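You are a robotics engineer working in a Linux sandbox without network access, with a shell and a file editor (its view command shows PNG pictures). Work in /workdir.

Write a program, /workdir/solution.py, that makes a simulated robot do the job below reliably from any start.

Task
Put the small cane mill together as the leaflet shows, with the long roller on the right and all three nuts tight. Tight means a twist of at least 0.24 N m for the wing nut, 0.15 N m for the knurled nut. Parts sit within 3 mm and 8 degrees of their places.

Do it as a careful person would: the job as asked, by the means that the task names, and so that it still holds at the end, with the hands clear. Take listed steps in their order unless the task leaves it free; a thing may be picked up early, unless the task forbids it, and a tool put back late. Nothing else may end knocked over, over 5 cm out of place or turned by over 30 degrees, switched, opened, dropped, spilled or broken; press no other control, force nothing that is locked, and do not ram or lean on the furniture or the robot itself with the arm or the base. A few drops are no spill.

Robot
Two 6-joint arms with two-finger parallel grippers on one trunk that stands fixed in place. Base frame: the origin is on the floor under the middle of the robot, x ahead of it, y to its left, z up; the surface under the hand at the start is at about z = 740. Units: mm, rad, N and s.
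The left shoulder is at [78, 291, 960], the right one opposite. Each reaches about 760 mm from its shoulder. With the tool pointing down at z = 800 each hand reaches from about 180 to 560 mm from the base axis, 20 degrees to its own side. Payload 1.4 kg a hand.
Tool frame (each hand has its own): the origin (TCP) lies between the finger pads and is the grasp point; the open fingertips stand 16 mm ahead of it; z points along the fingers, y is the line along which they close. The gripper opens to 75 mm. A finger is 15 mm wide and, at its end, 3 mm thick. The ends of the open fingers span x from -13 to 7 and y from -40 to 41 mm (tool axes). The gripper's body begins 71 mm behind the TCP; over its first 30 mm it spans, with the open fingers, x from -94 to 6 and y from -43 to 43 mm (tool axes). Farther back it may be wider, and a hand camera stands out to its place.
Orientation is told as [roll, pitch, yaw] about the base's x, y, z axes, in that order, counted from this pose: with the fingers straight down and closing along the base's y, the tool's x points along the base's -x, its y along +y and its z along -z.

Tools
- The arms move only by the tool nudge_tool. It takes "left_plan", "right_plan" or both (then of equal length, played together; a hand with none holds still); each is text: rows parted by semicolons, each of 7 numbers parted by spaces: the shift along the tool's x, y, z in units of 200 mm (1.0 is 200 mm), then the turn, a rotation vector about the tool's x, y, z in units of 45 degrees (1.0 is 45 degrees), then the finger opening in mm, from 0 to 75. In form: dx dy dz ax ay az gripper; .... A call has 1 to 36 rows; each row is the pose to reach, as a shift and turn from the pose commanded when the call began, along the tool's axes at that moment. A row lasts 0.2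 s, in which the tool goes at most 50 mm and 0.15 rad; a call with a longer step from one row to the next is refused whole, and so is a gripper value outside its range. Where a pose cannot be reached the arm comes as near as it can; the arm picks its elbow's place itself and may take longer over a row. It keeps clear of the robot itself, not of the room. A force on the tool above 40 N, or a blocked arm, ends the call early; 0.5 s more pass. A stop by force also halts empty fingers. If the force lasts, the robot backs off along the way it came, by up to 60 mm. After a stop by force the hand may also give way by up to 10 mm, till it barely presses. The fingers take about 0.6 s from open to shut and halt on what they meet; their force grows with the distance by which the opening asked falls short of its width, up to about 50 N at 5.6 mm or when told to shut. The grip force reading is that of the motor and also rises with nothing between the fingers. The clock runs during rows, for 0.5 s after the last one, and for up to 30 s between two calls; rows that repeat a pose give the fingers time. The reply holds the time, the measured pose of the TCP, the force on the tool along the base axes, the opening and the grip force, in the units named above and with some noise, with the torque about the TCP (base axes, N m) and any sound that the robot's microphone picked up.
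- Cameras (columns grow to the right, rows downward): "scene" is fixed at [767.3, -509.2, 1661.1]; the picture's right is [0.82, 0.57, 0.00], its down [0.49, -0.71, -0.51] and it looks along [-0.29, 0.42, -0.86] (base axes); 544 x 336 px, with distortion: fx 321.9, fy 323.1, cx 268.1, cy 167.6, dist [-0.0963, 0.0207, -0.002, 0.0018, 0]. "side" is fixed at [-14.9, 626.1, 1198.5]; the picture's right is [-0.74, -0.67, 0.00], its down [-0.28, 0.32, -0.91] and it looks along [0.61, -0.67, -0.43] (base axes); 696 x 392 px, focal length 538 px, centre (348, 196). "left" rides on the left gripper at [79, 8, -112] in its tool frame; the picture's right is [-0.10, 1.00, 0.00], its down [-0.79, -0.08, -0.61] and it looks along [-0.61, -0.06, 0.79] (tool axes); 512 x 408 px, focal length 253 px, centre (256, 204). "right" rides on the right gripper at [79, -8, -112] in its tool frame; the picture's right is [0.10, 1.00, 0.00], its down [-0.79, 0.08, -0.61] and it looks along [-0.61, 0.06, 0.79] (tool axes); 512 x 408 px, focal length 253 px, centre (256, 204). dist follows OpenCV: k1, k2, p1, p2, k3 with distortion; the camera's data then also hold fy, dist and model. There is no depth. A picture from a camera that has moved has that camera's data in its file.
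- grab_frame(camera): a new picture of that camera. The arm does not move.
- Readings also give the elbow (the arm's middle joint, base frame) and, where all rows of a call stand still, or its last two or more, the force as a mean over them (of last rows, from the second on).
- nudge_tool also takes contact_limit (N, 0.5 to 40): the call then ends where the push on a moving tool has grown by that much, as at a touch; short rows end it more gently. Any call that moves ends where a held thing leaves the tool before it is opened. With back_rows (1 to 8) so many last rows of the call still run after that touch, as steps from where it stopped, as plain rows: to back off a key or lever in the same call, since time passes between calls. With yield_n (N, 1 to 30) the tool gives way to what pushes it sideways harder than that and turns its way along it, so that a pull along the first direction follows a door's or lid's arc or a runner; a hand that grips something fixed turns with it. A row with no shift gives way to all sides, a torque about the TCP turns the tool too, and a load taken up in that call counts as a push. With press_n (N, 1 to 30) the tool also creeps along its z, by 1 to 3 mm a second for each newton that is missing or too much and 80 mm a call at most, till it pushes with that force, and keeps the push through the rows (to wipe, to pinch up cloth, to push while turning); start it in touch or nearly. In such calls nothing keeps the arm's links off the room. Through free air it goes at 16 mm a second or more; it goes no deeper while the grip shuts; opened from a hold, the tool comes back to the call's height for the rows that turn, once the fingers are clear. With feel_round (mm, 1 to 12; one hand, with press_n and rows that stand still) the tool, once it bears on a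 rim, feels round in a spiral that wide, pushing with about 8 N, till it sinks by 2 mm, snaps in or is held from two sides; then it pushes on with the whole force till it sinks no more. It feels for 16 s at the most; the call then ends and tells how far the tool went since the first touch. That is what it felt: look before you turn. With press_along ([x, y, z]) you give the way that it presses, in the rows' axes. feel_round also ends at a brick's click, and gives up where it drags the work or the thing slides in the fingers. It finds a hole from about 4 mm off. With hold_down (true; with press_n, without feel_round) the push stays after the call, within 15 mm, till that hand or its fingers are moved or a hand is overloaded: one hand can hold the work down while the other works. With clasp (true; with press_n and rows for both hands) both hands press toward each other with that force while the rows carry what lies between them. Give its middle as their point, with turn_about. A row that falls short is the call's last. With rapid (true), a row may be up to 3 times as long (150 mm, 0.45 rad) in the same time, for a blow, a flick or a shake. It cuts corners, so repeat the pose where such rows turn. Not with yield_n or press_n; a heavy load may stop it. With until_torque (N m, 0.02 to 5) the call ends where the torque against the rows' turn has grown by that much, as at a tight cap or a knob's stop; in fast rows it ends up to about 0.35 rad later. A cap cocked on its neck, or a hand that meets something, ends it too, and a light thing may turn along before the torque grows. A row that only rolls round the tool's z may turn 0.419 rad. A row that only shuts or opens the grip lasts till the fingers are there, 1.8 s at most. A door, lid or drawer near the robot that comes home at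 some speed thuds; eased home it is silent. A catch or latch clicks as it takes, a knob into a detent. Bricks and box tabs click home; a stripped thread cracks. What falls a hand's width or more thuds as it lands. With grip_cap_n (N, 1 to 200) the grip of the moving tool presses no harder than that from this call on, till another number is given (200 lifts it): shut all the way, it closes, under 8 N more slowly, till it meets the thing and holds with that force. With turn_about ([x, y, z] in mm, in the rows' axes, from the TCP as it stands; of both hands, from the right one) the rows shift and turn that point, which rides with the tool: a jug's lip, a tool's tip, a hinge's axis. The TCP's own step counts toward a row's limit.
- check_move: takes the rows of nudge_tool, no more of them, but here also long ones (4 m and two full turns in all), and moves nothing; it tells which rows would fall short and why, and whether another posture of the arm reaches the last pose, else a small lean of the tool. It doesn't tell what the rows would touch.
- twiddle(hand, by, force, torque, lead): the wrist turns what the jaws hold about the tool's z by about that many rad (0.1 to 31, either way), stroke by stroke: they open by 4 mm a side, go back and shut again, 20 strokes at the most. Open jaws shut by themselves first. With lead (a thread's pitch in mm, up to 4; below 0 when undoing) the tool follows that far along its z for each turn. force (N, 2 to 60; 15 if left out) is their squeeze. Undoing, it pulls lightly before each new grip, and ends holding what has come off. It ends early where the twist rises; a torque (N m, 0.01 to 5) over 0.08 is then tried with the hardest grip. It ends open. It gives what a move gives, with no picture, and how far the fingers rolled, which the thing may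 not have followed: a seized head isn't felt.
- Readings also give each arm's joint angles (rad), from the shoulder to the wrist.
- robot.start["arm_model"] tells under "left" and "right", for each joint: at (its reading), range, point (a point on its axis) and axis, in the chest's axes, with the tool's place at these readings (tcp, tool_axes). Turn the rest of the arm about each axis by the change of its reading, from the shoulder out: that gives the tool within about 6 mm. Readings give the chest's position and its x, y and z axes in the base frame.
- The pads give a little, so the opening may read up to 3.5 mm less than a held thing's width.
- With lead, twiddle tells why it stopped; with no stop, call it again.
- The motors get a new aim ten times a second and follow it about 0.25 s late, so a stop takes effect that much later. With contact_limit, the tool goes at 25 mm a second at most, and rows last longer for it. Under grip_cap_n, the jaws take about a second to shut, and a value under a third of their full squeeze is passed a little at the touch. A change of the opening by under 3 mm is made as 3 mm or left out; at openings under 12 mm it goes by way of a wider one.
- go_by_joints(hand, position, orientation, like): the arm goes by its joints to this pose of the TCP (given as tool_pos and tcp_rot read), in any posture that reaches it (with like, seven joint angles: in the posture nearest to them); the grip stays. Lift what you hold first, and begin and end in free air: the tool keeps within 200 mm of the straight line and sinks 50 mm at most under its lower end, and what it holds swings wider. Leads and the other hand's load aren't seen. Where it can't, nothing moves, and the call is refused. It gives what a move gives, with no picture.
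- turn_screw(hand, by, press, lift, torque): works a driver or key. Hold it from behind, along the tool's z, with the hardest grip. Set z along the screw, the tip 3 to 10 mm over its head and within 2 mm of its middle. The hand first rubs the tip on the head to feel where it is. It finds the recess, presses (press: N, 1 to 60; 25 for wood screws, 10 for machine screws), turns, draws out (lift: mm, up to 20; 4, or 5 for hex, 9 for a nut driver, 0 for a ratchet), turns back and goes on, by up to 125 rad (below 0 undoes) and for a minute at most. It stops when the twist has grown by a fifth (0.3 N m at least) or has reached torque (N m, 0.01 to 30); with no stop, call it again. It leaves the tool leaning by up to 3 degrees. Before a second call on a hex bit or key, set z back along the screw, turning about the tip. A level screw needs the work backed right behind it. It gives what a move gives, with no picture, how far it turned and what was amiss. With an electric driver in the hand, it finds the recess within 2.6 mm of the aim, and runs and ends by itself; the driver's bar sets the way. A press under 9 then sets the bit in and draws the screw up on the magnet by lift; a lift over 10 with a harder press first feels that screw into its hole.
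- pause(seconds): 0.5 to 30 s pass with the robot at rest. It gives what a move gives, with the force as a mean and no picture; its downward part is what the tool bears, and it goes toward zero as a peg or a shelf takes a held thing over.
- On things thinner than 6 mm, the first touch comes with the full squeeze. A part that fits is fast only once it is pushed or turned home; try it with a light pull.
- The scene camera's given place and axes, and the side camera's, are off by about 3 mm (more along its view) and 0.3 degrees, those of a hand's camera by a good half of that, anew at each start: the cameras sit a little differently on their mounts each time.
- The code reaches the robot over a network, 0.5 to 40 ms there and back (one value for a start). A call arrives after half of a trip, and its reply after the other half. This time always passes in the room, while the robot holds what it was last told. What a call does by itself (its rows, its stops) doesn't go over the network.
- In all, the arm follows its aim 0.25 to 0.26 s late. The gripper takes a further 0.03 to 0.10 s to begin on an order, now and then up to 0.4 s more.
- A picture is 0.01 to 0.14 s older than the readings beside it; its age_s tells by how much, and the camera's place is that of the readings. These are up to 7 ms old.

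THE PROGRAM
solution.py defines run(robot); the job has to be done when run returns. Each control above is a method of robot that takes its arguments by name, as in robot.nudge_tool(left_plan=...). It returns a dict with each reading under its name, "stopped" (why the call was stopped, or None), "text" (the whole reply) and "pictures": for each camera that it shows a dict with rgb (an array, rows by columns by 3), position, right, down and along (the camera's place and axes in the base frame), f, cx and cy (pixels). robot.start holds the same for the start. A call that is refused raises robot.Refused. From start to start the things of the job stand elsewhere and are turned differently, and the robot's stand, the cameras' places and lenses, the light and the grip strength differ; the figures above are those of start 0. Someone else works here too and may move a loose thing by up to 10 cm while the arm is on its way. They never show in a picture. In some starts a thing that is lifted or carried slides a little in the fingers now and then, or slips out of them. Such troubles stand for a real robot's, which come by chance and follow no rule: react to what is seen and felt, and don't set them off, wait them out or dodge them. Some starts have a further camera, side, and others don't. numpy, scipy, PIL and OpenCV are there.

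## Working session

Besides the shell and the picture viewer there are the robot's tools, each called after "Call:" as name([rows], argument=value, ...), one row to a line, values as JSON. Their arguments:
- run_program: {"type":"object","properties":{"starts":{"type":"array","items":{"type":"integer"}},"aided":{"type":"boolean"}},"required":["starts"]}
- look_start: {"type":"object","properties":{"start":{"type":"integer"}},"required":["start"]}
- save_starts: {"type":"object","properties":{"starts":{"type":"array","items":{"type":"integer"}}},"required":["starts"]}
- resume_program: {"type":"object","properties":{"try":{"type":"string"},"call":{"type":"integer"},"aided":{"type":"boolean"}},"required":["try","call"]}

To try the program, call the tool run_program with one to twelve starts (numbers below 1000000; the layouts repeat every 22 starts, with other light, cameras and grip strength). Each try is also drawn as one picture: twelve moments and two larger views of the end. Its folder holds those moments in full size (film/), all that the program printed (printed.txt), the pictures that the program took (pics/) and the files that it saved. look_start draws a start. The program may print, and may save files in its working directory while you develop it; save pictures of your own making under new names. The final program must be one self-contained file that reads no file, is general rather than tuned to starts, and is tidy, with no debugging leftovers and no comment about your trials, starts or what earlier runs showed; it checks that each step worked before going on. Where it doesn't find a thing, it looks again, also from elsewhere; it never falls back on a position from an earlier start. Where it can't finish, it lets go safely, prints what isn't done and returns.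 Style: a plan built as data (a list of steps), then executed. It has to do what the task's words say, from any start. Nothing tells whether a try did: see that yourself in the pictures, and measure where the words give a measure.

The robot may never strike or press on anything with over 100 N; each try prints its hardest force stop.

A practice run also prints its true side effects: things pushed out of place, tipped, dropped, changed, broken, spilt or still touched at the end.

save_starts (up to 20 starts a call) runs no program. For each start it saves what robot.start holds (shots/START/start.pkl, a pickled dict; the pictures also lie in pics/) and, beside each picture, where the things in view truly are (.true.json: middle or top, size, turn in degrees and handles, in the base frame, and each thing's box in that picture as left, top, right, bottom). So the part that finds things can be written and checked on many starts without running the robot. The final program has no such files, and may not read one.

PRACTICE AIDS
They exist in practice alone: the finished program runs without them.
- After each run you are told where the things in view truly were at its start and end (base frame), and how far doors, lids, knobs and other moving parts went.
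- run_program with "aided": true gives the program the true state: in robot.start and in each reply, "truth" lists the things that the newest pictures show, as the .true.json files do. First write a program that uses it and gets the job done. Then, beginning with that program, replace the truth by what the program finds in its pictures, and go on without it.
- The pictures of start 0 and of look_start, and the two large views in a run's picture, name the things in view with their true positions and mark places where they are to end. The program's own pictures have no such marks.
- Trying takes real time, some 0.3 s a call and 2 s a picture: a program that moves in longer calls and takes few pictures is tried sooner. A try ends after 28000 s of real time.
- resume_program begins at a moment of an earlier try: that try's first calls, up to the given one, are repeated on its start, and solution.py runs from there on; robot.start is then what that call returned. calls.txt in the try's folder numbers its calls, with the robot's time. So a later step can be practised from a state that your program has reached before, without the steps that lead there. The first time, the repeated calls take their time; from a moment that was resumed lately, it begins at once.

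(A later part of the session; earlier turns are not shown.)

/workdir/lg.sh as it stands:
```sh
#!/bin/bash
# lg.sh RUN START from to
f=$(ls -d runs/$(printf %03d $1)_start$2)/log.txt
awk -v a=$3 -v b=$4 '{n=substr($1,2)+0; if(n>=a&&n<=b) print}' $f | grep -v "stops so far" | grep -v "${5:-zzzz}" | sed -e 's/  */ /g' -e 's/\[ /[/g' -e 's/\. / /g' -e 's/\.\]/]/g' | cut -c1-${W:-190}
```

```bash
cd /workdir; grep -l "thud" runs/*/log.txt | while read f; do echo $f $(grep -c thud $f); done | tail -40
```

```text
runs/029_start6/log.txt 1
runs/053_start16/log.txt 1
runs/055_start1/log.txt 8
runs/055_start2/log.txt 5
runs/055_start4/log.txt 7
runs/055_start6/log.txt 8
runs/059_start16/log.txt 1
runs/062_start41/log.txt 1
```

View /workdir/v/a.png

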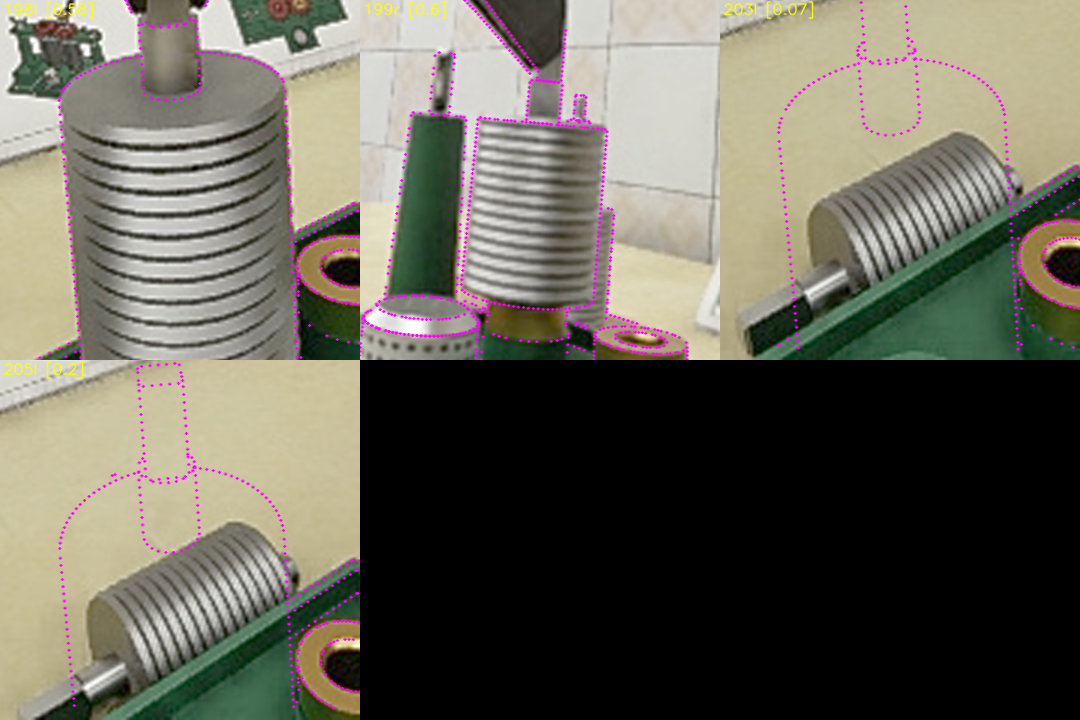

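```bash
cd /workdir; ./lg.sh 62 41 332 480 "ease\|glide\|miss [0-9]"
```

```text
#332 581s look l short roller uns OK 0.68/174 mill 0.00 [108.5 186.4 7.3] lean 0.6 yaw -15 
#332 581s TAKE short roller left cost 1.9 at [645 135 748] head -15 tilt 45 goal [536 -27 787] lean 1>0 tilt 45 width 8.2
#334 584s travel l [634 138 878] miss [-2 0 -5] cpu 0.8 sim 2
#335 584s look l short roller OK 0.69/204 mill 0.00 [109 187.1 7.6] lean 0.4 yaw -16 
#338 588s look l short roller OK 0.65/192 mill 0.59 [108.4 187.2 8 ] lean 0.3 yaw -16 
#340 592s look l short roller OK 0.65/193 mill 0.00 [108.3 187.3 8.1] lean 0.3 yaw -16 
#342 595s look l short roller OK 0.66/232 mill 0.00 [108.3 187.3 8.1] lean 0.3 yaw -16 
#343 597s set_grip l 0.0 moved [-0 0.1 0.1] F [-0.2 0 -0.6] open 8.0
#344 597s look l short roller OK 0.69/204 mill 0.00 [108.4 187.3 8.1] lean 0.3 yaw -16 
#346 602s lift l 35.0 moved [-3.5 1.5 34.2] F [0.6 -0.4 -5.7] open 8.0
#347 602s look l short roller uns OK 0.70/206 mill 0.00 [105 188.5 44.6] lean 1.1 yaw -17 
#349 609s travel l [527 -22 929] miss [-2 1 -2] cpu 0.8 sim 7
#350 609s look l short roller uns OK 0.58/205 mill 0.66 [-2.9 25.3 84.1] lean 0.4 yaw -29 
#354 618s look l short roller OK 0.58/205 mill 0.64 [1.7 22.1 74.1] lean 0.6 yaw -30 
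#355 618s look r short roller OK 0.51/188 mill 0.54 [0.4 23 74.3] lean 0.0 yaw -30 
#358 625s look l short roller OK 0.65/202 mill 0.61 [0.9 23.3 64.4] lean 0.2 yaw -30 
#359 625s look r short roller OK 0.53/187 mill 0.55 [0.8 23.4 64.3] lean 0.1 yaw -30 
#360 627s dip l 9.3 moved [-1.7 -0.6 -8.9] F [-7.1 5.1 -4 ] open 8.0
#361 628s drag l moved [-1.3 1.6 -6.6] turn 0 F [1 -1.3 -0.9] M [0.11 0.17 -0.04] open 8.0
#362 628s look l short roller OK 0.59/203 mill 0.59 [-2.7 25.9 47.4] lean 0.8 yaw -30 
#363 628s look r short roller OK 0.48/177 mill 0.53 [-2.8 25.9 47.2] lean 0.9 yaw -30 
#364 631s drag l moved [-0.3 -0.5 -1 ] turn -0 F [4.6 -1.9 -2.6] M [0.09 0.21 -0.06] open 8.0
#366 635s lift l 32.8 moved [-1.5 -0.4 28.7] F [-1 1.1 -0.4] open 25.8
#367 635s look l short roller OK 0.57/199 mill 0.67 [-1.2 24.5 39.3] lean 1.7 yaw -31 
#368 635s look r short roller OK 0.38/194 mill 0.56 [-2 25.1 39.8] lean 0.9 yaw -31 
#368 635s ===== 7 see that the short roller is upright
#368 635s ===== 8 stand the long roller on the right
#370 641s travel r [300 -380 1020] miss [-1 1 -2] cpu 0.6 sim 6
#372 645s travel l [637 64 933] miss [1 -1 3] cpu 0.7 sim 3
#373 645s look l long roller uns OK 0.63/201 mill 0.00 [110.7 116.1 7.6] lean 0.3 yaw 92 
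#373 645s TAKE long roller left cost 4.4 at [647 65 748] head 2 tilt 50 goal [536 -75 787] lean 0>0 tilt 50 width 8.2
#375 648s travel l [636 64 902] miss [-1 2 -7] cpu 0.7 sim 3
#376 648s look l long roller OK 0.65/244 mill 0.00 [110.7 116 7.6] lean 0.4 yaw 91 
#379 653s look l long roller OK 0.61/240 mill 0.52 [110.7 115.6 8 ] lean 0.5 yaw 91 
#381 656s look l long roller OK 0.63/244 mill 0.59 [110.6 115.5 8 ] lean 0.5 yaw 91 
#382 658s set_grip l 0.0 moved [0.4 0.4 0.3] F [2.8 -1.7 -0.6] open 8.0
#383 658s look l long roller OK 0.59/236 mill 0.48 [110.4 115.6 8 ] lean 0.5 yaw 91 
#385 664s lift l 35.0 moved [-4.3 1.6 35.7] F [4.9 -3 -5.8] open 8.0
#386 664s look l long roller uns OK 0.67/242 mill 0.00 [106.9 117.6 47.4] lean 1.0 yaw 91 
#388 670s travel l [529 -68 930] miss [5 -4 7] cpu 0.8 sim 6
#389 670s look l long roller uns OK 0.67/243 mill 0.67 [6.1 -32 91.4] lean 1.3 yaw 46 
#393 679s look l long roller OK 0.53/228 mill 0.59 [2.8 -29 77.5] lean 1.5 yaw 45 
#394 679s look r long roller OK 0.44/201 mill 0.47 [1.5 -27.5 77.9] lean 0.9 yaw 45 
#397 685s look l long roller OK 0.57/218 mill 0.63 [2.2 -24.1 67 ] lean 0.1 yaw 45 
#398 685s look r long roller OK 0.47/215 mill 0.48 [2.4 -24.3 66.9] lean 0.1 yaw 45 
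#403 698s look l long roller OK 0.59/218 mill 0.63 [0.2 -25 65.9] lean 0.3 yaw 45 
#404 698s look r long roller OK 0.48/224 mill 0.46 [0.4 -25.1 65.9] lean 0.2 yaw 45 
#405 700s dip l 10.9 moved [-0.3 0.5 -7.2] F [-5.8 4 -2 ] open 8.0
#406 702s drag l moved [-0.3 0.5 -5.4] turn 0 F [0.6 -0.4 0.1] M [0.07 0.14 -0.04] open 8.0
#407 702s look l long roller OK 0.57/203 mill 0.56 [-2.1 -22.4 52.7] lean 0.2 yaw 45 
#408 702s look r long roller OK 0.53/214 mill 0.50 [-1.4 -22.9 52.5] lean 0.4 yaw 45 
#409 704s drag l moved [0 -0.6 -4.5] turn -0 F [0.4 -0.5 0.3] M [0.18 0.21 -0.06] open 8.0
#410 706s drag l moved [0.8 0.4 -0.4] turn 0 F [1.2 -1.5 1.4] M [0.41 0.31 0.02] open 8.0
#412 712s lift l 56.2 moved [-0.3 -0.1 52 ] F [3.7 -2.1 -0.1] open 25.8
#413 712s look l long roller OK 0.67/228 mill 0.65 [-0.5 -24.1 47 ] lean 0.2 yaw 44 
#414 712s look r long roller OK 0.53/250 mill 0.47 [-0.4 -24.1 47.2] lean 0.3 yaw 45 
#414 712s ===== 9 see that the long roller is upright
#414 712s ===== 10 lay the bridge plate on
#416 718s travel r [300 -380 1020] miss [1 1 -1] cpu 0.6 sim 6
#418 723s travel l [412 169 818] miss [-4 1 -3] cpu 0.9 sim 5
#419 723s look l plate uns OK 0.87/220 mill 0.47 [-119.3 208.9 11.5] lean 0.1 yaw 115 
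#419 723s TAKE plate left cost 10.7 at [417 159 752] head -65 tilt 55 goal [536 -51 859] lean 0>0 tilt 55 width 32
#421 727s travel l [412 169 789] miss [-5 1 -5] cpu 1.1 sim 4
#422 727s look l plate OK 0.73/260 mill 0.49 [-119.4 209.1 11.7] lean 0.2 yaw 115 
#425 731s look l plate OK 0.69/104 mill 0.61 [-119.5 209.3 11.8] lean 0.1 yaw 115 
#427 734s look l plate OK 0.68/107 mill 0.59 [-119.6 209.4 11.8] lean 0.1 yaw 115 
#428 736s set_grip l 0.0 moved [-0.4 -0.5 0.1] F [0.5 -0.7 0.5] open 31.5
#429 736s look l plate OK 0.67/100 mill 0.62 [-119.6 209.5 11.8] lean 0.1 yaw 115 
#430 739s lift l 35.0 moved [-1.4 0.6 33.3] F [0 1 -4] open 31.5
#431 739s look l plate uns OK 0.71/105 mill 0.60 [-120.9 209.6 46.5] lean 0.6 yaw 115 
#433 745s travel l [528 -34 952] miss [-2 3 -1] cpu 1.0 sim 6
#434 745s look l plate uns OK 0.80/109 mill 0.64 [-10.1 8.4 197.5] lean 1.6 yaw 91 
#438 754s look l plate OK 0.80/109 mill 0.00 [-0.7 0.9 185.2] lean 0.3 yaw 90 
#439 754s look r plate OK 0.75/260 mill 0.61 [-0.8 0.7 184.1] lean 0.4 yaw 90 
#441 757s look l plate OK 0.78/106 mill 0.30 [-0.3 0.1 177.9] lean 0.3 yaw 90 
#442 757s look r plate OK 0.76/260 mill 0.60 [-0.3 -0 177.5] lean 0.2 yaw 90 
#443 759s dip l 9.5 moved [-0.8 0.8 -11.8] F [-8.1 2.4 -3.4] open 31.5
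#444 760s drag l moved [-1.9 1 -18.2] turn -0 F [-5.1 1 -6.2] M [0.07 0.15 0.06] open 31.5
#445 762s drag l moved [-0 -0.1 0.3] turn -0 F [1.6 -1.2 -5 ] M [0.08 0.2 0.07] open 31.5
#446 763s drag l moved [1.6 -1 -17.7] turn 0 F [4.3 -1 0.2] M [0.17 0.12 0.03] open 31.5
#447 764s drag l moved [1.1 -1 -0.9] turn -0 F [3.9 -2.2 0.6] M [0.22 0.06 0.04] open 31.5
#448 766s drag l moved [-0.6 -2.2 0.8] turn -0 F [9 -1.6 7.1] M [0.58 -0.16 0.32] open 31.5
#449 773s drag l moved [0.3 1.8 -1.9] turn -0 F [10.7 -4.3 -0.7] M [0.04 0.04 -0.1 ] open 31.5
#452 780s lift l 58.7 moved [-1.9 1.6 64.7] F [8.7 -2.9 -3.1] open 31.5
#453 780s look l plate uns OK 0.80/115 mill 0.68 [-2.1 0.8 192.1] lean 1.6 yaw 90 
#454 780s look r plate OK 0.72/260 mill 0.58 [-2 1.9 191.8] lean 1.2 yaw 90 
#458 790s look l plate OK 0.78/114 mill 0.00 [-0.5 0.7 181.8] lean 0.4 yaw 90 
#459 790s look r plate OK 0.78/260 mill 0.60 [-0.5 -0.6 181 ] lean 0.4 yaw 90 
#462 796s look l plate OK 0.79/111 mill 0.23 [0.6 0.3 180.2] lean 0.2 yaw 90 
#463 796s look r plate OK 0.77/260 mill 0.60 [0.6 0.2 179.9] lean 0.2 yaw 90 
#464 799s dip l 11.9 moved [-1.5 0.9 -12.6] F [-6.4 2.4 -2.4] open 31.5
#465 800s drag l moved [0.4 -0.3 -23.4] turn 0 F [7.3 -2.9 -4.5] M [0.01 0.06 -0.03] open 31.5
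#466 802s drag l moved [-0.2 -0.1 -0 ] turn -0 F [16.5 -6.1 -3.2] M [0.02 0.14 -0.01] open 31.5
#467 803s drag l moved [-0.2 0.1 -12.5] turn 0 F [7.6 -2.1 -0.5] M [0.12 0.13 0 ] open 31.5
#468 804s drag l moved [0.2 0.3 -7.2] turn -0 F [-7.1 2.1 -1.6] M [0.06 0.1 0.04] open 31.5
#469 805s drag l moved [-0 -0.5 -3.5] turn -0 F [2.1 -0.2 2.5] M [0.41 0.08 0.09] open 31.5
#471 808s press l 5.0 moved [0.6 0.4 -1.8] F [17.1 -5.8 -0.7] open 31.5
#472 808s look l plate uns OK 0.64/80 mill 0.39 [-0.5 0.5 118.2] lean 0.3 yaw 90 
#473 808s look r plate OK 0.72/260 mill 0.54 [-0.4 0.5 118.4] lean 0.3 yaw 90 
#476 814s lift l 28.5 moved [0.1 0.4 33.5] F [-1.5 0.2 -0.7] open 49.8
#477 814s look l plate OK 0.86/159 mill 0.75 [-0.5 -0.1 119.5] lean 0.7 yaw 90 
#478 814s look r plate OK 0.71/260 mill 0.55 [-0.6 -0 119.1] lean 0.5 yaw 90 
#478 814s ===== 11 put the left wing nut on
#480 820s travel r [300 -380 1020] miss [1 -1 1] cpu 0.3 sim 5
```

```bash
cd /workdir; ./lg.sh 62 40 345 420 "ease\|glide\|miss [0-9]"; grep -n "TROUBLE\|STOPPED" runs/062_start40/log.txt | cut -c1-170
```

```text
#345 555s look l wing nut OK 0.51/135 mill 0.58 [0.9 85.7 148.3] lean 0.4 yaw 150 
#346 555s look r wing nut OK 0.62/80 mill 0.32 [1 85.7 148.5] lean 0.5 yaw 150 
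#349 561s look l wing nut OK 0.51/135 mill 0.57 [0.8 84 148 ] lean 0.2 yaw 150 
#350 561s look r wing nut OK 0.56/83 mill 0.35 [0.9 84 148 ] lean 0.2 yaw 150 
#351 564s dip l 11.3 moved [-0.4 0.9 -9.8] F [-3.8 1.8 1.8] open 14.0
#352 565s drag l moved [-0.2 -0.8 0.1] turn -0 F [6.6 -3.4 10.4] M [0.02 0.16 -0.02] open 14.0
#354 567s press l 5.0 moved [0.5 1.2 -1 ] F [1.5 -1.8 0.4] open 14.0
#355 567s look l wing nut uns OK 0.47/137 mill 0.57 [0.1 85.3 136.8] lean 0.7 yaw 150 
#356 567s look r wing nut OK 0.56/84 mill 0.40 [0.4 85.1 136.9] lean 0.5 yaw 150 
#359 574s lift l 35.9 moved [1 -0.2 42 ] F [-7.8 3.5 -4.1] open 32.0
#360 574s look l wing nut OK 0.53/190 mill 0.62 [0.1 85.2 136.9] lean 0.3 yaw 150 
#361 574s look r wing nut OK 0.54/136 mill 0.41 [0.2 85.2 137.1] lean 0.4 yaw 150 
#361 574s ===== 12 tighten the left wing nut
#363 580s travel r [300 -380 1020] miss [1 0 0] cpu 0.5 sim 6
#365 585s travel l [531 26 934] miss [0 -1 -1] cpu 0.6 sim 4
#366 585s look l wing nut uns OK 0.68/210 mill 0.67 [0.1 85.2 137.3] lean 0.3 yaw 150 
#369 590s look l wing nut uns OK 0.56/218 mill 0.73 [0 85.1 137.1] lean 0.2 yaw 150 
#371 597s drag l moved [8.6 26.6 -1.2] turn -108 F [-16.3 5.5 2 ] M [0.22 -0.09 0.12] open 2.4
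#376 611s drag l moved [6.7 15.2 -2.6] turn -109 F [-16.9 4.7 -0.9] M [0.09 -0.04 0.15] open 15.6
#381 627s drag l moved [7.3 13.1 -0.7] turn -109 F [-14.1 4.4 0.3] M [0.13 0.06 0.16] open 34.8
#386 641s drag l moved [7 15.3 -0.3] turn -109 F [-15.3 3.8 0.1] M [0.03 -0.02 0.13] open 14.6
#391 658s drag l moved [9.3 15.9 -0.3] turn -109 F [-16.3 5.3 -0.9] M [0 0.02 0.17] open 15.2
#395 667s look l wing nut uns OK 0.56/198 mill 0.69 [-0 85.3 135 ] lean 0.3 yaw -67 
#397 671s look l wing nut uns OK 0.58/199 mill 0.71 [0 85.3 135 ] lean 0.2 yaw -68 
#399 679s drag l moved [6.5 11.2 -0.5] turn -109 F [-15.8 4 -0.2] M [0.02 -0.07 0.13] open 34.8
#404 694s drag l moved [6.6 12.1 -0.1] turn -109 F [-16.1 4.6 0.4] M [0.05 -0.02 0.15] open 15.6
#409 707s drag l moved [7.3 14.4 -0.1] turn -109 F [-17 5.3 0.9] M [0.13 -0.14 0.18] open 14.0
#414 722s drag l moved [5.7 10.8 -0.7] turn -109 F [-16 4.4 -0.4] M [0.08 0.13 0.12] open 34.2
132:#134 202s STOPPED stopped in row 12 (left hand): the arm was blocked; the commanded pose is now the measured one
455:#471 894s STOPPED stopped in row 15 (left hand): the torque grew by the amount asked; the commanded pose is now the measured one
489:#527 972s STOPPED stopped in row 2 (left hand): the held thing left the tool; the commanded pose is now the measured one
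502:#550 1004s STOPPED stopped in row 2 (left hand): the held thing left the tool; the commanded pose is now the measured one
533:#604 1078s TROUBLE the wing nut does not get tight @ tighten
542:#617 1104s STOPPED stopped in row 3 (left hand): the torque grew by the amount asked; the commanded pose is now the measured one
546:#622 1108s STOPPED stopped in row 2 (left hand): the held thing left the tool; the commanded pose is now the measured one
681:#864 1452s TROUBLE the wing nut does not get tight @ tighten
690:#877 1477s STOPPED stopped in row 3 (left hand): the torque grew by the amount asked; the commanded pose is now the measured one
809:#1103 1808s TROUBLE the wing nut does not get tight @ tighten
818:#1116 1834s STOPPED stopped in row 3 (left hand): the torque grew by the amount asked; the commanded pose is now the measured one
1046:#1487 2547s STOPPED stopped in row 8 (right hand): the torque grew by the amount asked; the commanded pose is now the measured one
1328:#1763 2992s STOPPED stopped in row 1 (left hand): the held thing left the tool; the commanded pose is now the measured one
1329:#1766 2999s STOPPED stopped in row 18 (right hand): the torque grew by the amount asked; the commanded pose is now the measured one
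1385:#1862 3227s STOPPED stopped in row 4 (right hand): the torque grew by the amount asked; the commanded pose is now the measured one
1436:#1929 3352s STOPPED stopped in row 8 (right hand): the torque grew by the amount asked; the commanded pose is now the measured one
1465:#1962 3398s TROUBLE the crank is not where it was @ confirm < turn_crank
1472:#1971 3414s TROUBLE the crank is not where it was @ confirm < turn_crank
1479:#1980 3429s TROUBLE the crank is not where it was @ confirm < turn_crank
1486:#1989 3445s TROUBLE the crank is not where it was @ confirm < turn_crank
1493:#1998 3460s TROUBLE the crank is not where it was @ confirm < turn_crank
```

View /workdir/runs/062_start40/film.png

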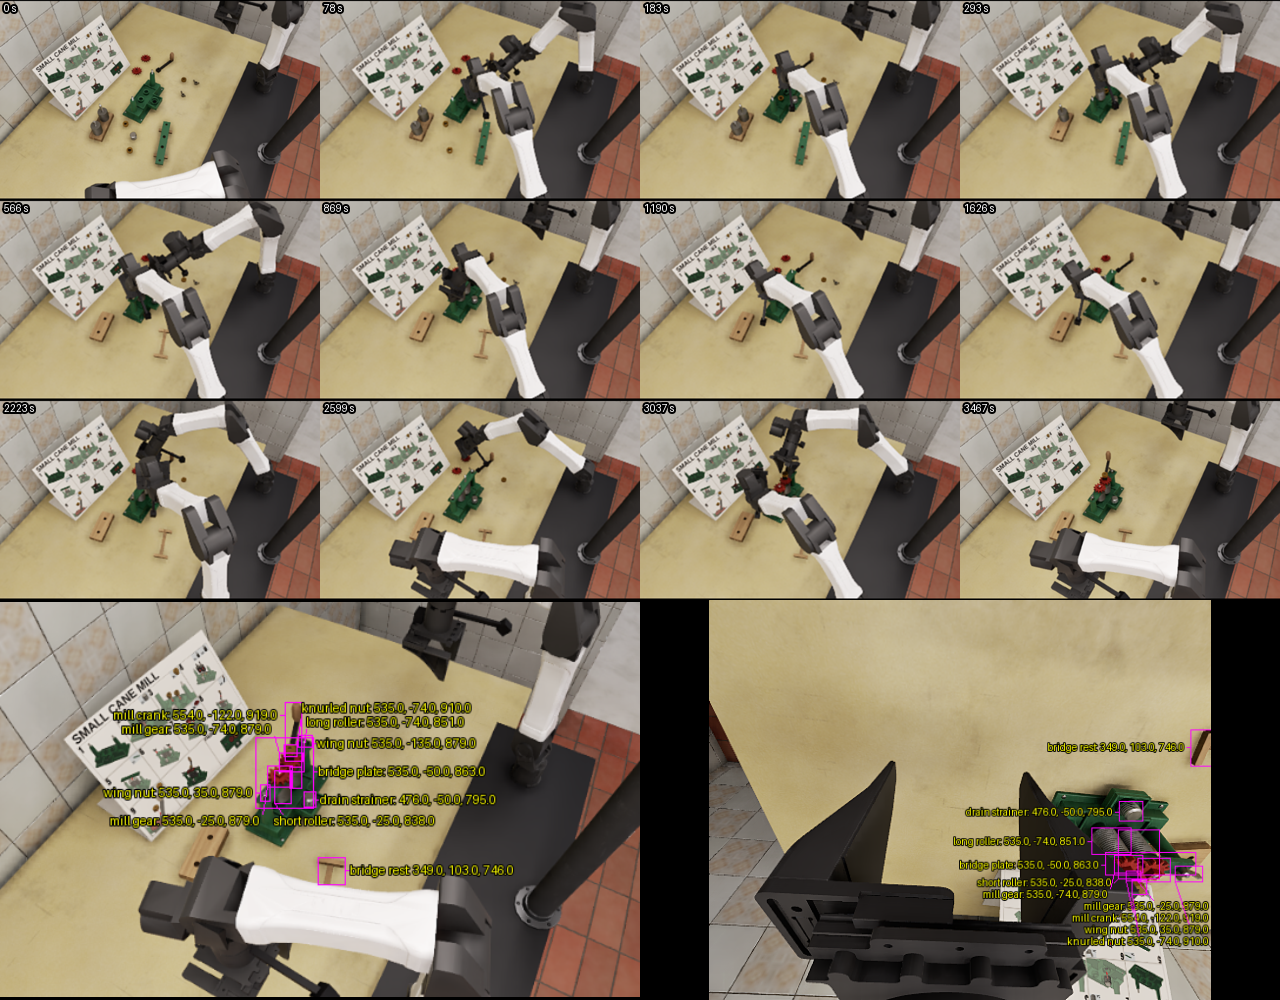

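```bash
cd /workdir; ./lg.sh 62 40 455 660 "ease\|glide\|miss [0-9]" | cut -c1-140
```

```text
#456 847s drag l moved [7.1 11.6 0 ] turn -109 F [-14.6 5.3 0.7] M [0 -0.05 0.14] open 15.2
#461 863s drag l moved [9.9 16.7 0.3] turn -109 F [-16.1 5.4 0.3] M [0.05 0.01 0.18] open 14.6
#466 878s drag l moved [6.5 11.1 -0.4] turn -109 F [-16.3 4.2 -0.9] M [0.13 0.01 0.15] open 34.8
#471 894s STOPPED stopped in row 15 (left hand): the torque grew by the amount asked; the commanded pose is now the measured one
#473 896s drag l moved [-1.4 16.8 4.4] turn -82 F [0.3 0 3.7] M [-0.04 -0.19 0.08] open 6.2
#474 897s drag l moved [2.5 2.9 1 ] turn -3 F [-12.6 2.3 0.9] M [0.28 -0.01 0.83] open 6.2
#476 899s look l wing nut uns OK 0.56/139 mill 0.60 [0 85.3 129.6] lean 0.2 yaw 127 
#480 906s drag l moved [0.9 0.6 1.1] turn -5 F [-13.2 3.3 0.7] M [-0.08 0.07 0.43] open 14.0
#481 907s drag l moved [0.4 1.7 0.1] turn -7 F [-13.3 3.8 1.1] M [-0.05 0 0.35] open 14.0
#482 908s drag l moved [0.6 0.5 -0.1] turn -6 F [-16.1 2.9 0.3] M [0.19 -0.33 0.83] open 14.2
#484 909s look l wing nut uns OK 0.62/144 mill 0.65 [0.1 85.3 129.4] lean 0.0 yaw 124 
#487 914s look l wing nut uns OK 0.60/141 mill 0.64 [0 85.3 129.4] lean 0.0 yaw 123 
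#489 917s drag l moved [-2.4 4.5 6.6] turn -4 F [-17.3 4.6 2 ] M [0.32 -0.52 0.71] open 3.6
#491 919s look l wing nut uns OK 0.57/156 mill 0.65 [0.1 85.3 129.3] lean 0.1 yaw 122 
#495 926s drag l moved [1.2 0.8 1.3] turn -4 F [-14 4.1 1 ] M [0.02 -0.13 0.66] open 15.0
#496 927s drag l moved [0.6 0 0.3] turn -7 F [-15.4 3.7 0.7] M [0.01 -0.12 0.56] open 15.4
#498 929s look l wing nut uns OK 0.58/142 mill 0.63 [0.1 85.3 129.3] lean 0.1 yaw 122 
#502 936s drag l moved [1.9 2 1.5] turn -5 F [-12.5 3.4 0.6] M [-0.05 0.06 0.48] open 14.4
#503 937s drag l moved [0.7 1.1 -0.1] turn -7 F [-14.3 4.8 0.6] M [-0.02 0.04 0.34] open 14.4
#505 939s look l wing nut uns OK 0.61/141 mill 0.60 [0.1 85.3 129.3] lean 0.1 yaw 122 
#509 946s drag l moved [1.7 1.1 1.2] turn -5 F [-13.8 4.6 1.5] M [-0.08 0.05 0.46] open 14.0
#510 947s drag l moved [0.3 1.5 0.2] turn -7 F [-14.3 4.4 2.4] M [-0.02 0.02 0.32] open 14.0
#512 949s look l wing nut uns OK 0.58/140 mill 0.60 [0.2 85.3 129.2] lean 0.1 yaw 122 
#516 956s drag l moved [1 0.3 1 ] turn -5 F [-13.7 3 1 ] M [-0.09 -0.05 0.41] open 14.4
#517 957s drag l moved [0.7 1.2 0.5] turn -7 F [-13.8 3.4 1.4] M [-0.02 0 0.35] open 14.4
#519 959s look l wing nut uns OK 0.59/138 mill 0.59 [0.2 85.4 129.3] lean 0.1 yaw 122 
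#522 964s look l wing nut uns OK 0.52/137 mill 0.57 [0.1 85.3 129.2] lean 0.1 yaw 121 
#524 967s look l wing nut uns OK 0.56/140 mill 0.61 [0.1 85.4 129.3] lean 0.1 yaw 122 
#526 970s drag l moved [1 1.4 1 ] turn -5 F [-13 3.9 0.7] M [-0.09 0.09 0.41] open 13.8
#527 972s STOPPED stopped in row 2 (left hand): the held thing left the tool; the commanded pose is now the measured one
#529 973s drag l moved [-4.3 -0.7 6.9] turn -9 F [-2.4 -0.1 -0.2] M [-0.05 -0.12 -0.02] open 0.0
#531 975s look l wing nut uns OK 0.52/111 mill 0.61 [0.1 85.4 129.4] lean 0.1 yaw 121 
#535 982s drag l moved [1.2 1.1 1.2] turn -5 F [-12.1 3.9 1.3] M [-0.07 0.07 0.44] open 14.4
#536 983s drag l moved [1 1.1 0.2] turn -7 F [-13.9 3.7 1.4] M [-0.02 0.02 0.37] open 14.4
#538 985s look l wing nut uns OK 0.59/139 mill 0.64 [0.1 85.4 129.2] lean 0.2 yaw 121 
#542 992s drag l moved [1.7 1.8 1 ] turn -4 F [-13.9 3.3 1 ] M [-0.03 0.03 0.47] open 14.0
#543 993s drag l moved [0.6 1.4 0.2] turn -7 F [-15.9 3.9 0.6] M [-0.03 0.05 0.36] open 14.2
#545 995s look l wing nut uns OK 0.59/141 mill 0.64 [0.1 85.4 129.2] lean 0.2 yaw 121 
#549 1002s drag l moved [1.5 1.6 1 ] turn -5 F [-13.8 4.5 0.3] M [-0.08 0.03 0.45] open 13.8
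#550 1004s STOPPED stopped in row 2 (left hand): the held thing left the tool; the commanded pose is now the measured one
#552 1006s drag l moved [-4.2 -0.4 6.7] turn -9 F [-2.9 1.3 -0.1] M [-0.04 -0.16 -0.04] open 0.0
#554 1008s look l wing nut uns OK 0.58/107 mill 0.64 [0.1 85.4 129.3] lean 0.2 yaw 120 
#558 1015s drag l moved [-1.9 4 7.2] turn -4 F [-16.1 4.3 3.2] M [0.29 -0.53 0.66] open 3.2
#560 1017s look l wing nut uns OK 0.57/137 mill 0.65 [0.1 85.4 129.3] lean 0.2 yaw 120 
#563 1022s look l wing nut uns OK 0.53/141 mill 0.60 [0.1 85.5 129.3] lean 0.2 yaw 120 
#565 1024s drag l moved [1.1 1.3 1.3] turn -4 F [-13.4 4.2 1 ] M [-0.01 0.07 0.51] open 14.4
#566 1025s drag l moved [0.6 1 0.1] turn -7 F [-14.9 4.6 0 ] M [0 0.06 0.35] open 14.6
#568 1027s look l wing nut uns OK 0.55/139 mill 0.65 [0.2 85.5 129.2] lean 0.2 yaw 119 
#572 1034s drag l moved [1.7 1.6 1 ] turn -5 F [-13.5 3.6 1.2] M [-0.05 0.09 0.41] open 14.0
#573 1035s drag l moved [0.9 1 0.2] turn -7 F [-12.1 3.4 1.6] M [-0.02 0.01 0.34] open 14.0
#575 1037s look l wing nut uns OK 0.57/151 mill 0.62 [0.1 85.5 129.2] lean 0.3 yaw 119 
#579 1044s drag l moved [1.2 1.1 1.1] turn -5 F [-14.1 4.2 1 ] M [-0.04 0.09 0.45] open 14.6
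#580 1045s drag l moved [0.9 1.4 -0 ] turn -7 F [-15.4 4.9 -0.4] M [0 0.02 0.33] open 14.6
#582 1047s look l wing nut uns OK 0.56/141 mill 0.60 [0.1 85.5 129.1] lean 0.3 yaw 119 
#586 1054s drag l moved [-2.6 4.7 7.9] turn -5 F [-16.7 3.3 2.7] M [0.37 -0.46 0.66] open 3.6
#588 1056s look l wing nut uns OK 0.57/139 mill 0.62 [0.1 85.5 129.3] lean 0.2 yaw 118 
#592 1063s drag l moved [1.1 1 1.1] turn -5 F [-13.8 3.4 0.7] M [-0.02 0.06 0.44] open 14.0
#593 1064s drag l moved [0.6 1.1 0.2] turn -7 F [-16.2 4.7 0.9] M [0.04 -0.01 0.35] open 14.0
#595 1066s look l wing nut uns OK 0.54/140 mill 0.67 [0.1 85.5 129.2] lean 0.2 yaw 118 
#598 1071s look l wing nut uns OK 0.56/145 mill 0.61 [0.1 85.5 129.2] lean 0.2 yaw 118 
#600 1074s drag l moved [0.8 0.4 0.9] turn -5 F [-13.9 2.9 -0.2] M [-0.04 0.13 0.43] open 14.0
#601 1074s drag l moved [1 1.4 0.2] turn -7 F [-16.2 3.6 0.1] M [-0.02 0.04 0.32] open 14.2
#603 1076s look l wing nut uns OK 0.57/141 mill 0.67 [0.1 85.5 129.1] lean 0.3 yaw 118 
#604 1078s TROUBLE the wing nut does not get tight @ tighten
#607 1086s travel l [300 380 1020] miss [2 -1 0] cpu 0.5 sim 6
#609 1092s travel l [531 26 931] miss [-1 1 0] cpu 0.6 sim 6
#610 1092s look l wing nut uns OK 0.58/164 mill 0.65 [0.2 85.3 129.4] lean 0.2 yaw 118 
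#613 1098s look l wing nut uns OK 0.60/149 mill 0.65 [0.2 85.3 129.2] lean 0.1 yaw 120 
#615 1101s look l wing nut uns OK 0.58/150 mill 0.67 [0.2 85.3 129.1] lean 0.1 yaw 119 
#617 1104s STOPPED stopped in row 3 (left hand): the torque grew by the amount asked; the commanded pose is now the measured one
#619 1105s drag l moved [-1.1 -0.7 0.5] turn -2 F [-0.6 0.2 0 ] M [0.24 0.14 0.02] open 34.8
#620 1106s drag l moved [0.8 1.4 -0.6] turn -4 F [10.8 -10.7 4 ] M [0.08 0.03 0.52] open 34.8
#621 1107s drag l moved [-1.9 0.5 -0.2] turn -8 F [8.9 -8.9 2.3] M [0 -0.07 0.16] open 34.0
#622 1108s STOPPED stopped in row 2 (left hand): the held thing left the tool; the commanded pose is now the measured one
#624 1110s drag l moved [-5.7 5 -0.8] turn -8 F [-0.5 1.3 -0.1] M [-0.6 -0.33 -0.26] open 22.0
#626 1111s look l wing nut uns OK 0.60/164 mill 0.69 [0.1 85.2 128.8] lean 0.2 yaw 124 
#630 1120s drag l moved [1.2 1.1 1 ] turn -5 F [-13.4 4.4 -0.3] M [-0.11 0.06 0.43] open 14.0
#631 1121s drag l moved [0.9 1.4 0.4] turn -7 F [-14 5.3 0.2] M [-0.02 0.02 0.39] open 14.2
#632 1122s drag l moved [0.9 0.3 0.2] turn -5 F [-17.2 3 0.5] M [0.26 -0.3 0.93] open 14.4
#634 1124s look l wing nut uns OK 0.62/141 mill 0.66 [0.1 85.2 129.1] lean 0.2 yaw 121 
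#638 1131s drag l moved [1.3 1 1.2] turn -5 F [-13 4 1.2] M [-0.07 0.09 0.47] open 14.0
#639 1132s drag l moved [0.7 0.7 0 ] turn -7 F [-15.3 3.8 1.2] M [0 0.03 0.34] open 14.0
#641 1134s look l wing nut uns OK 0.57/139 mill 0.64 [0.1 85.2 129 ] lean 0.2 yaw 121 
#645 1141s drag l moved [1.2 0.8 1.2] turn -5 F [-12.9 3.7 0 ] M [-0.04 0.08 0.45] open 14.2
#646 1142s drag l moved [0.4 1.2 0.1] turn -7 F [-13.8 3.7 0.1] M [0.02 0.02 0.35] open 14.4
#648 1144s look l wing nut uns OK 0.59/144 mill 0.58 [0.2 85.2 129 ] lean 0.2 yaw 121 
#652 1151s drag l moved [1.3 1 1 ] turn -5 F [-14.8 3.8 0.6] M [-0.03 0.08 0.48] open 14.4
#653 1152s drag l moved [0.7 1 0.3] turn -7 F [-14.6 3.9 1.2] M [0.01 0.05 0.34] open 14.4
#655 1154s look l wing nut uns OK 0.56/138 mill 0.64 [0.2 85.2 129 ] lean 0.3 yaw 121 
#658 1159s look l wing nut uns OK 0.57/140 mill 0.63 [0.2 85.2 129 ] lean 0.2 yaw 120 
#660 1162s drag l moved [0.9 1.1 1.1] turn -5 F [-14 3.4 1.2] M [-0.06 0.1 0.46] open 14.4
```

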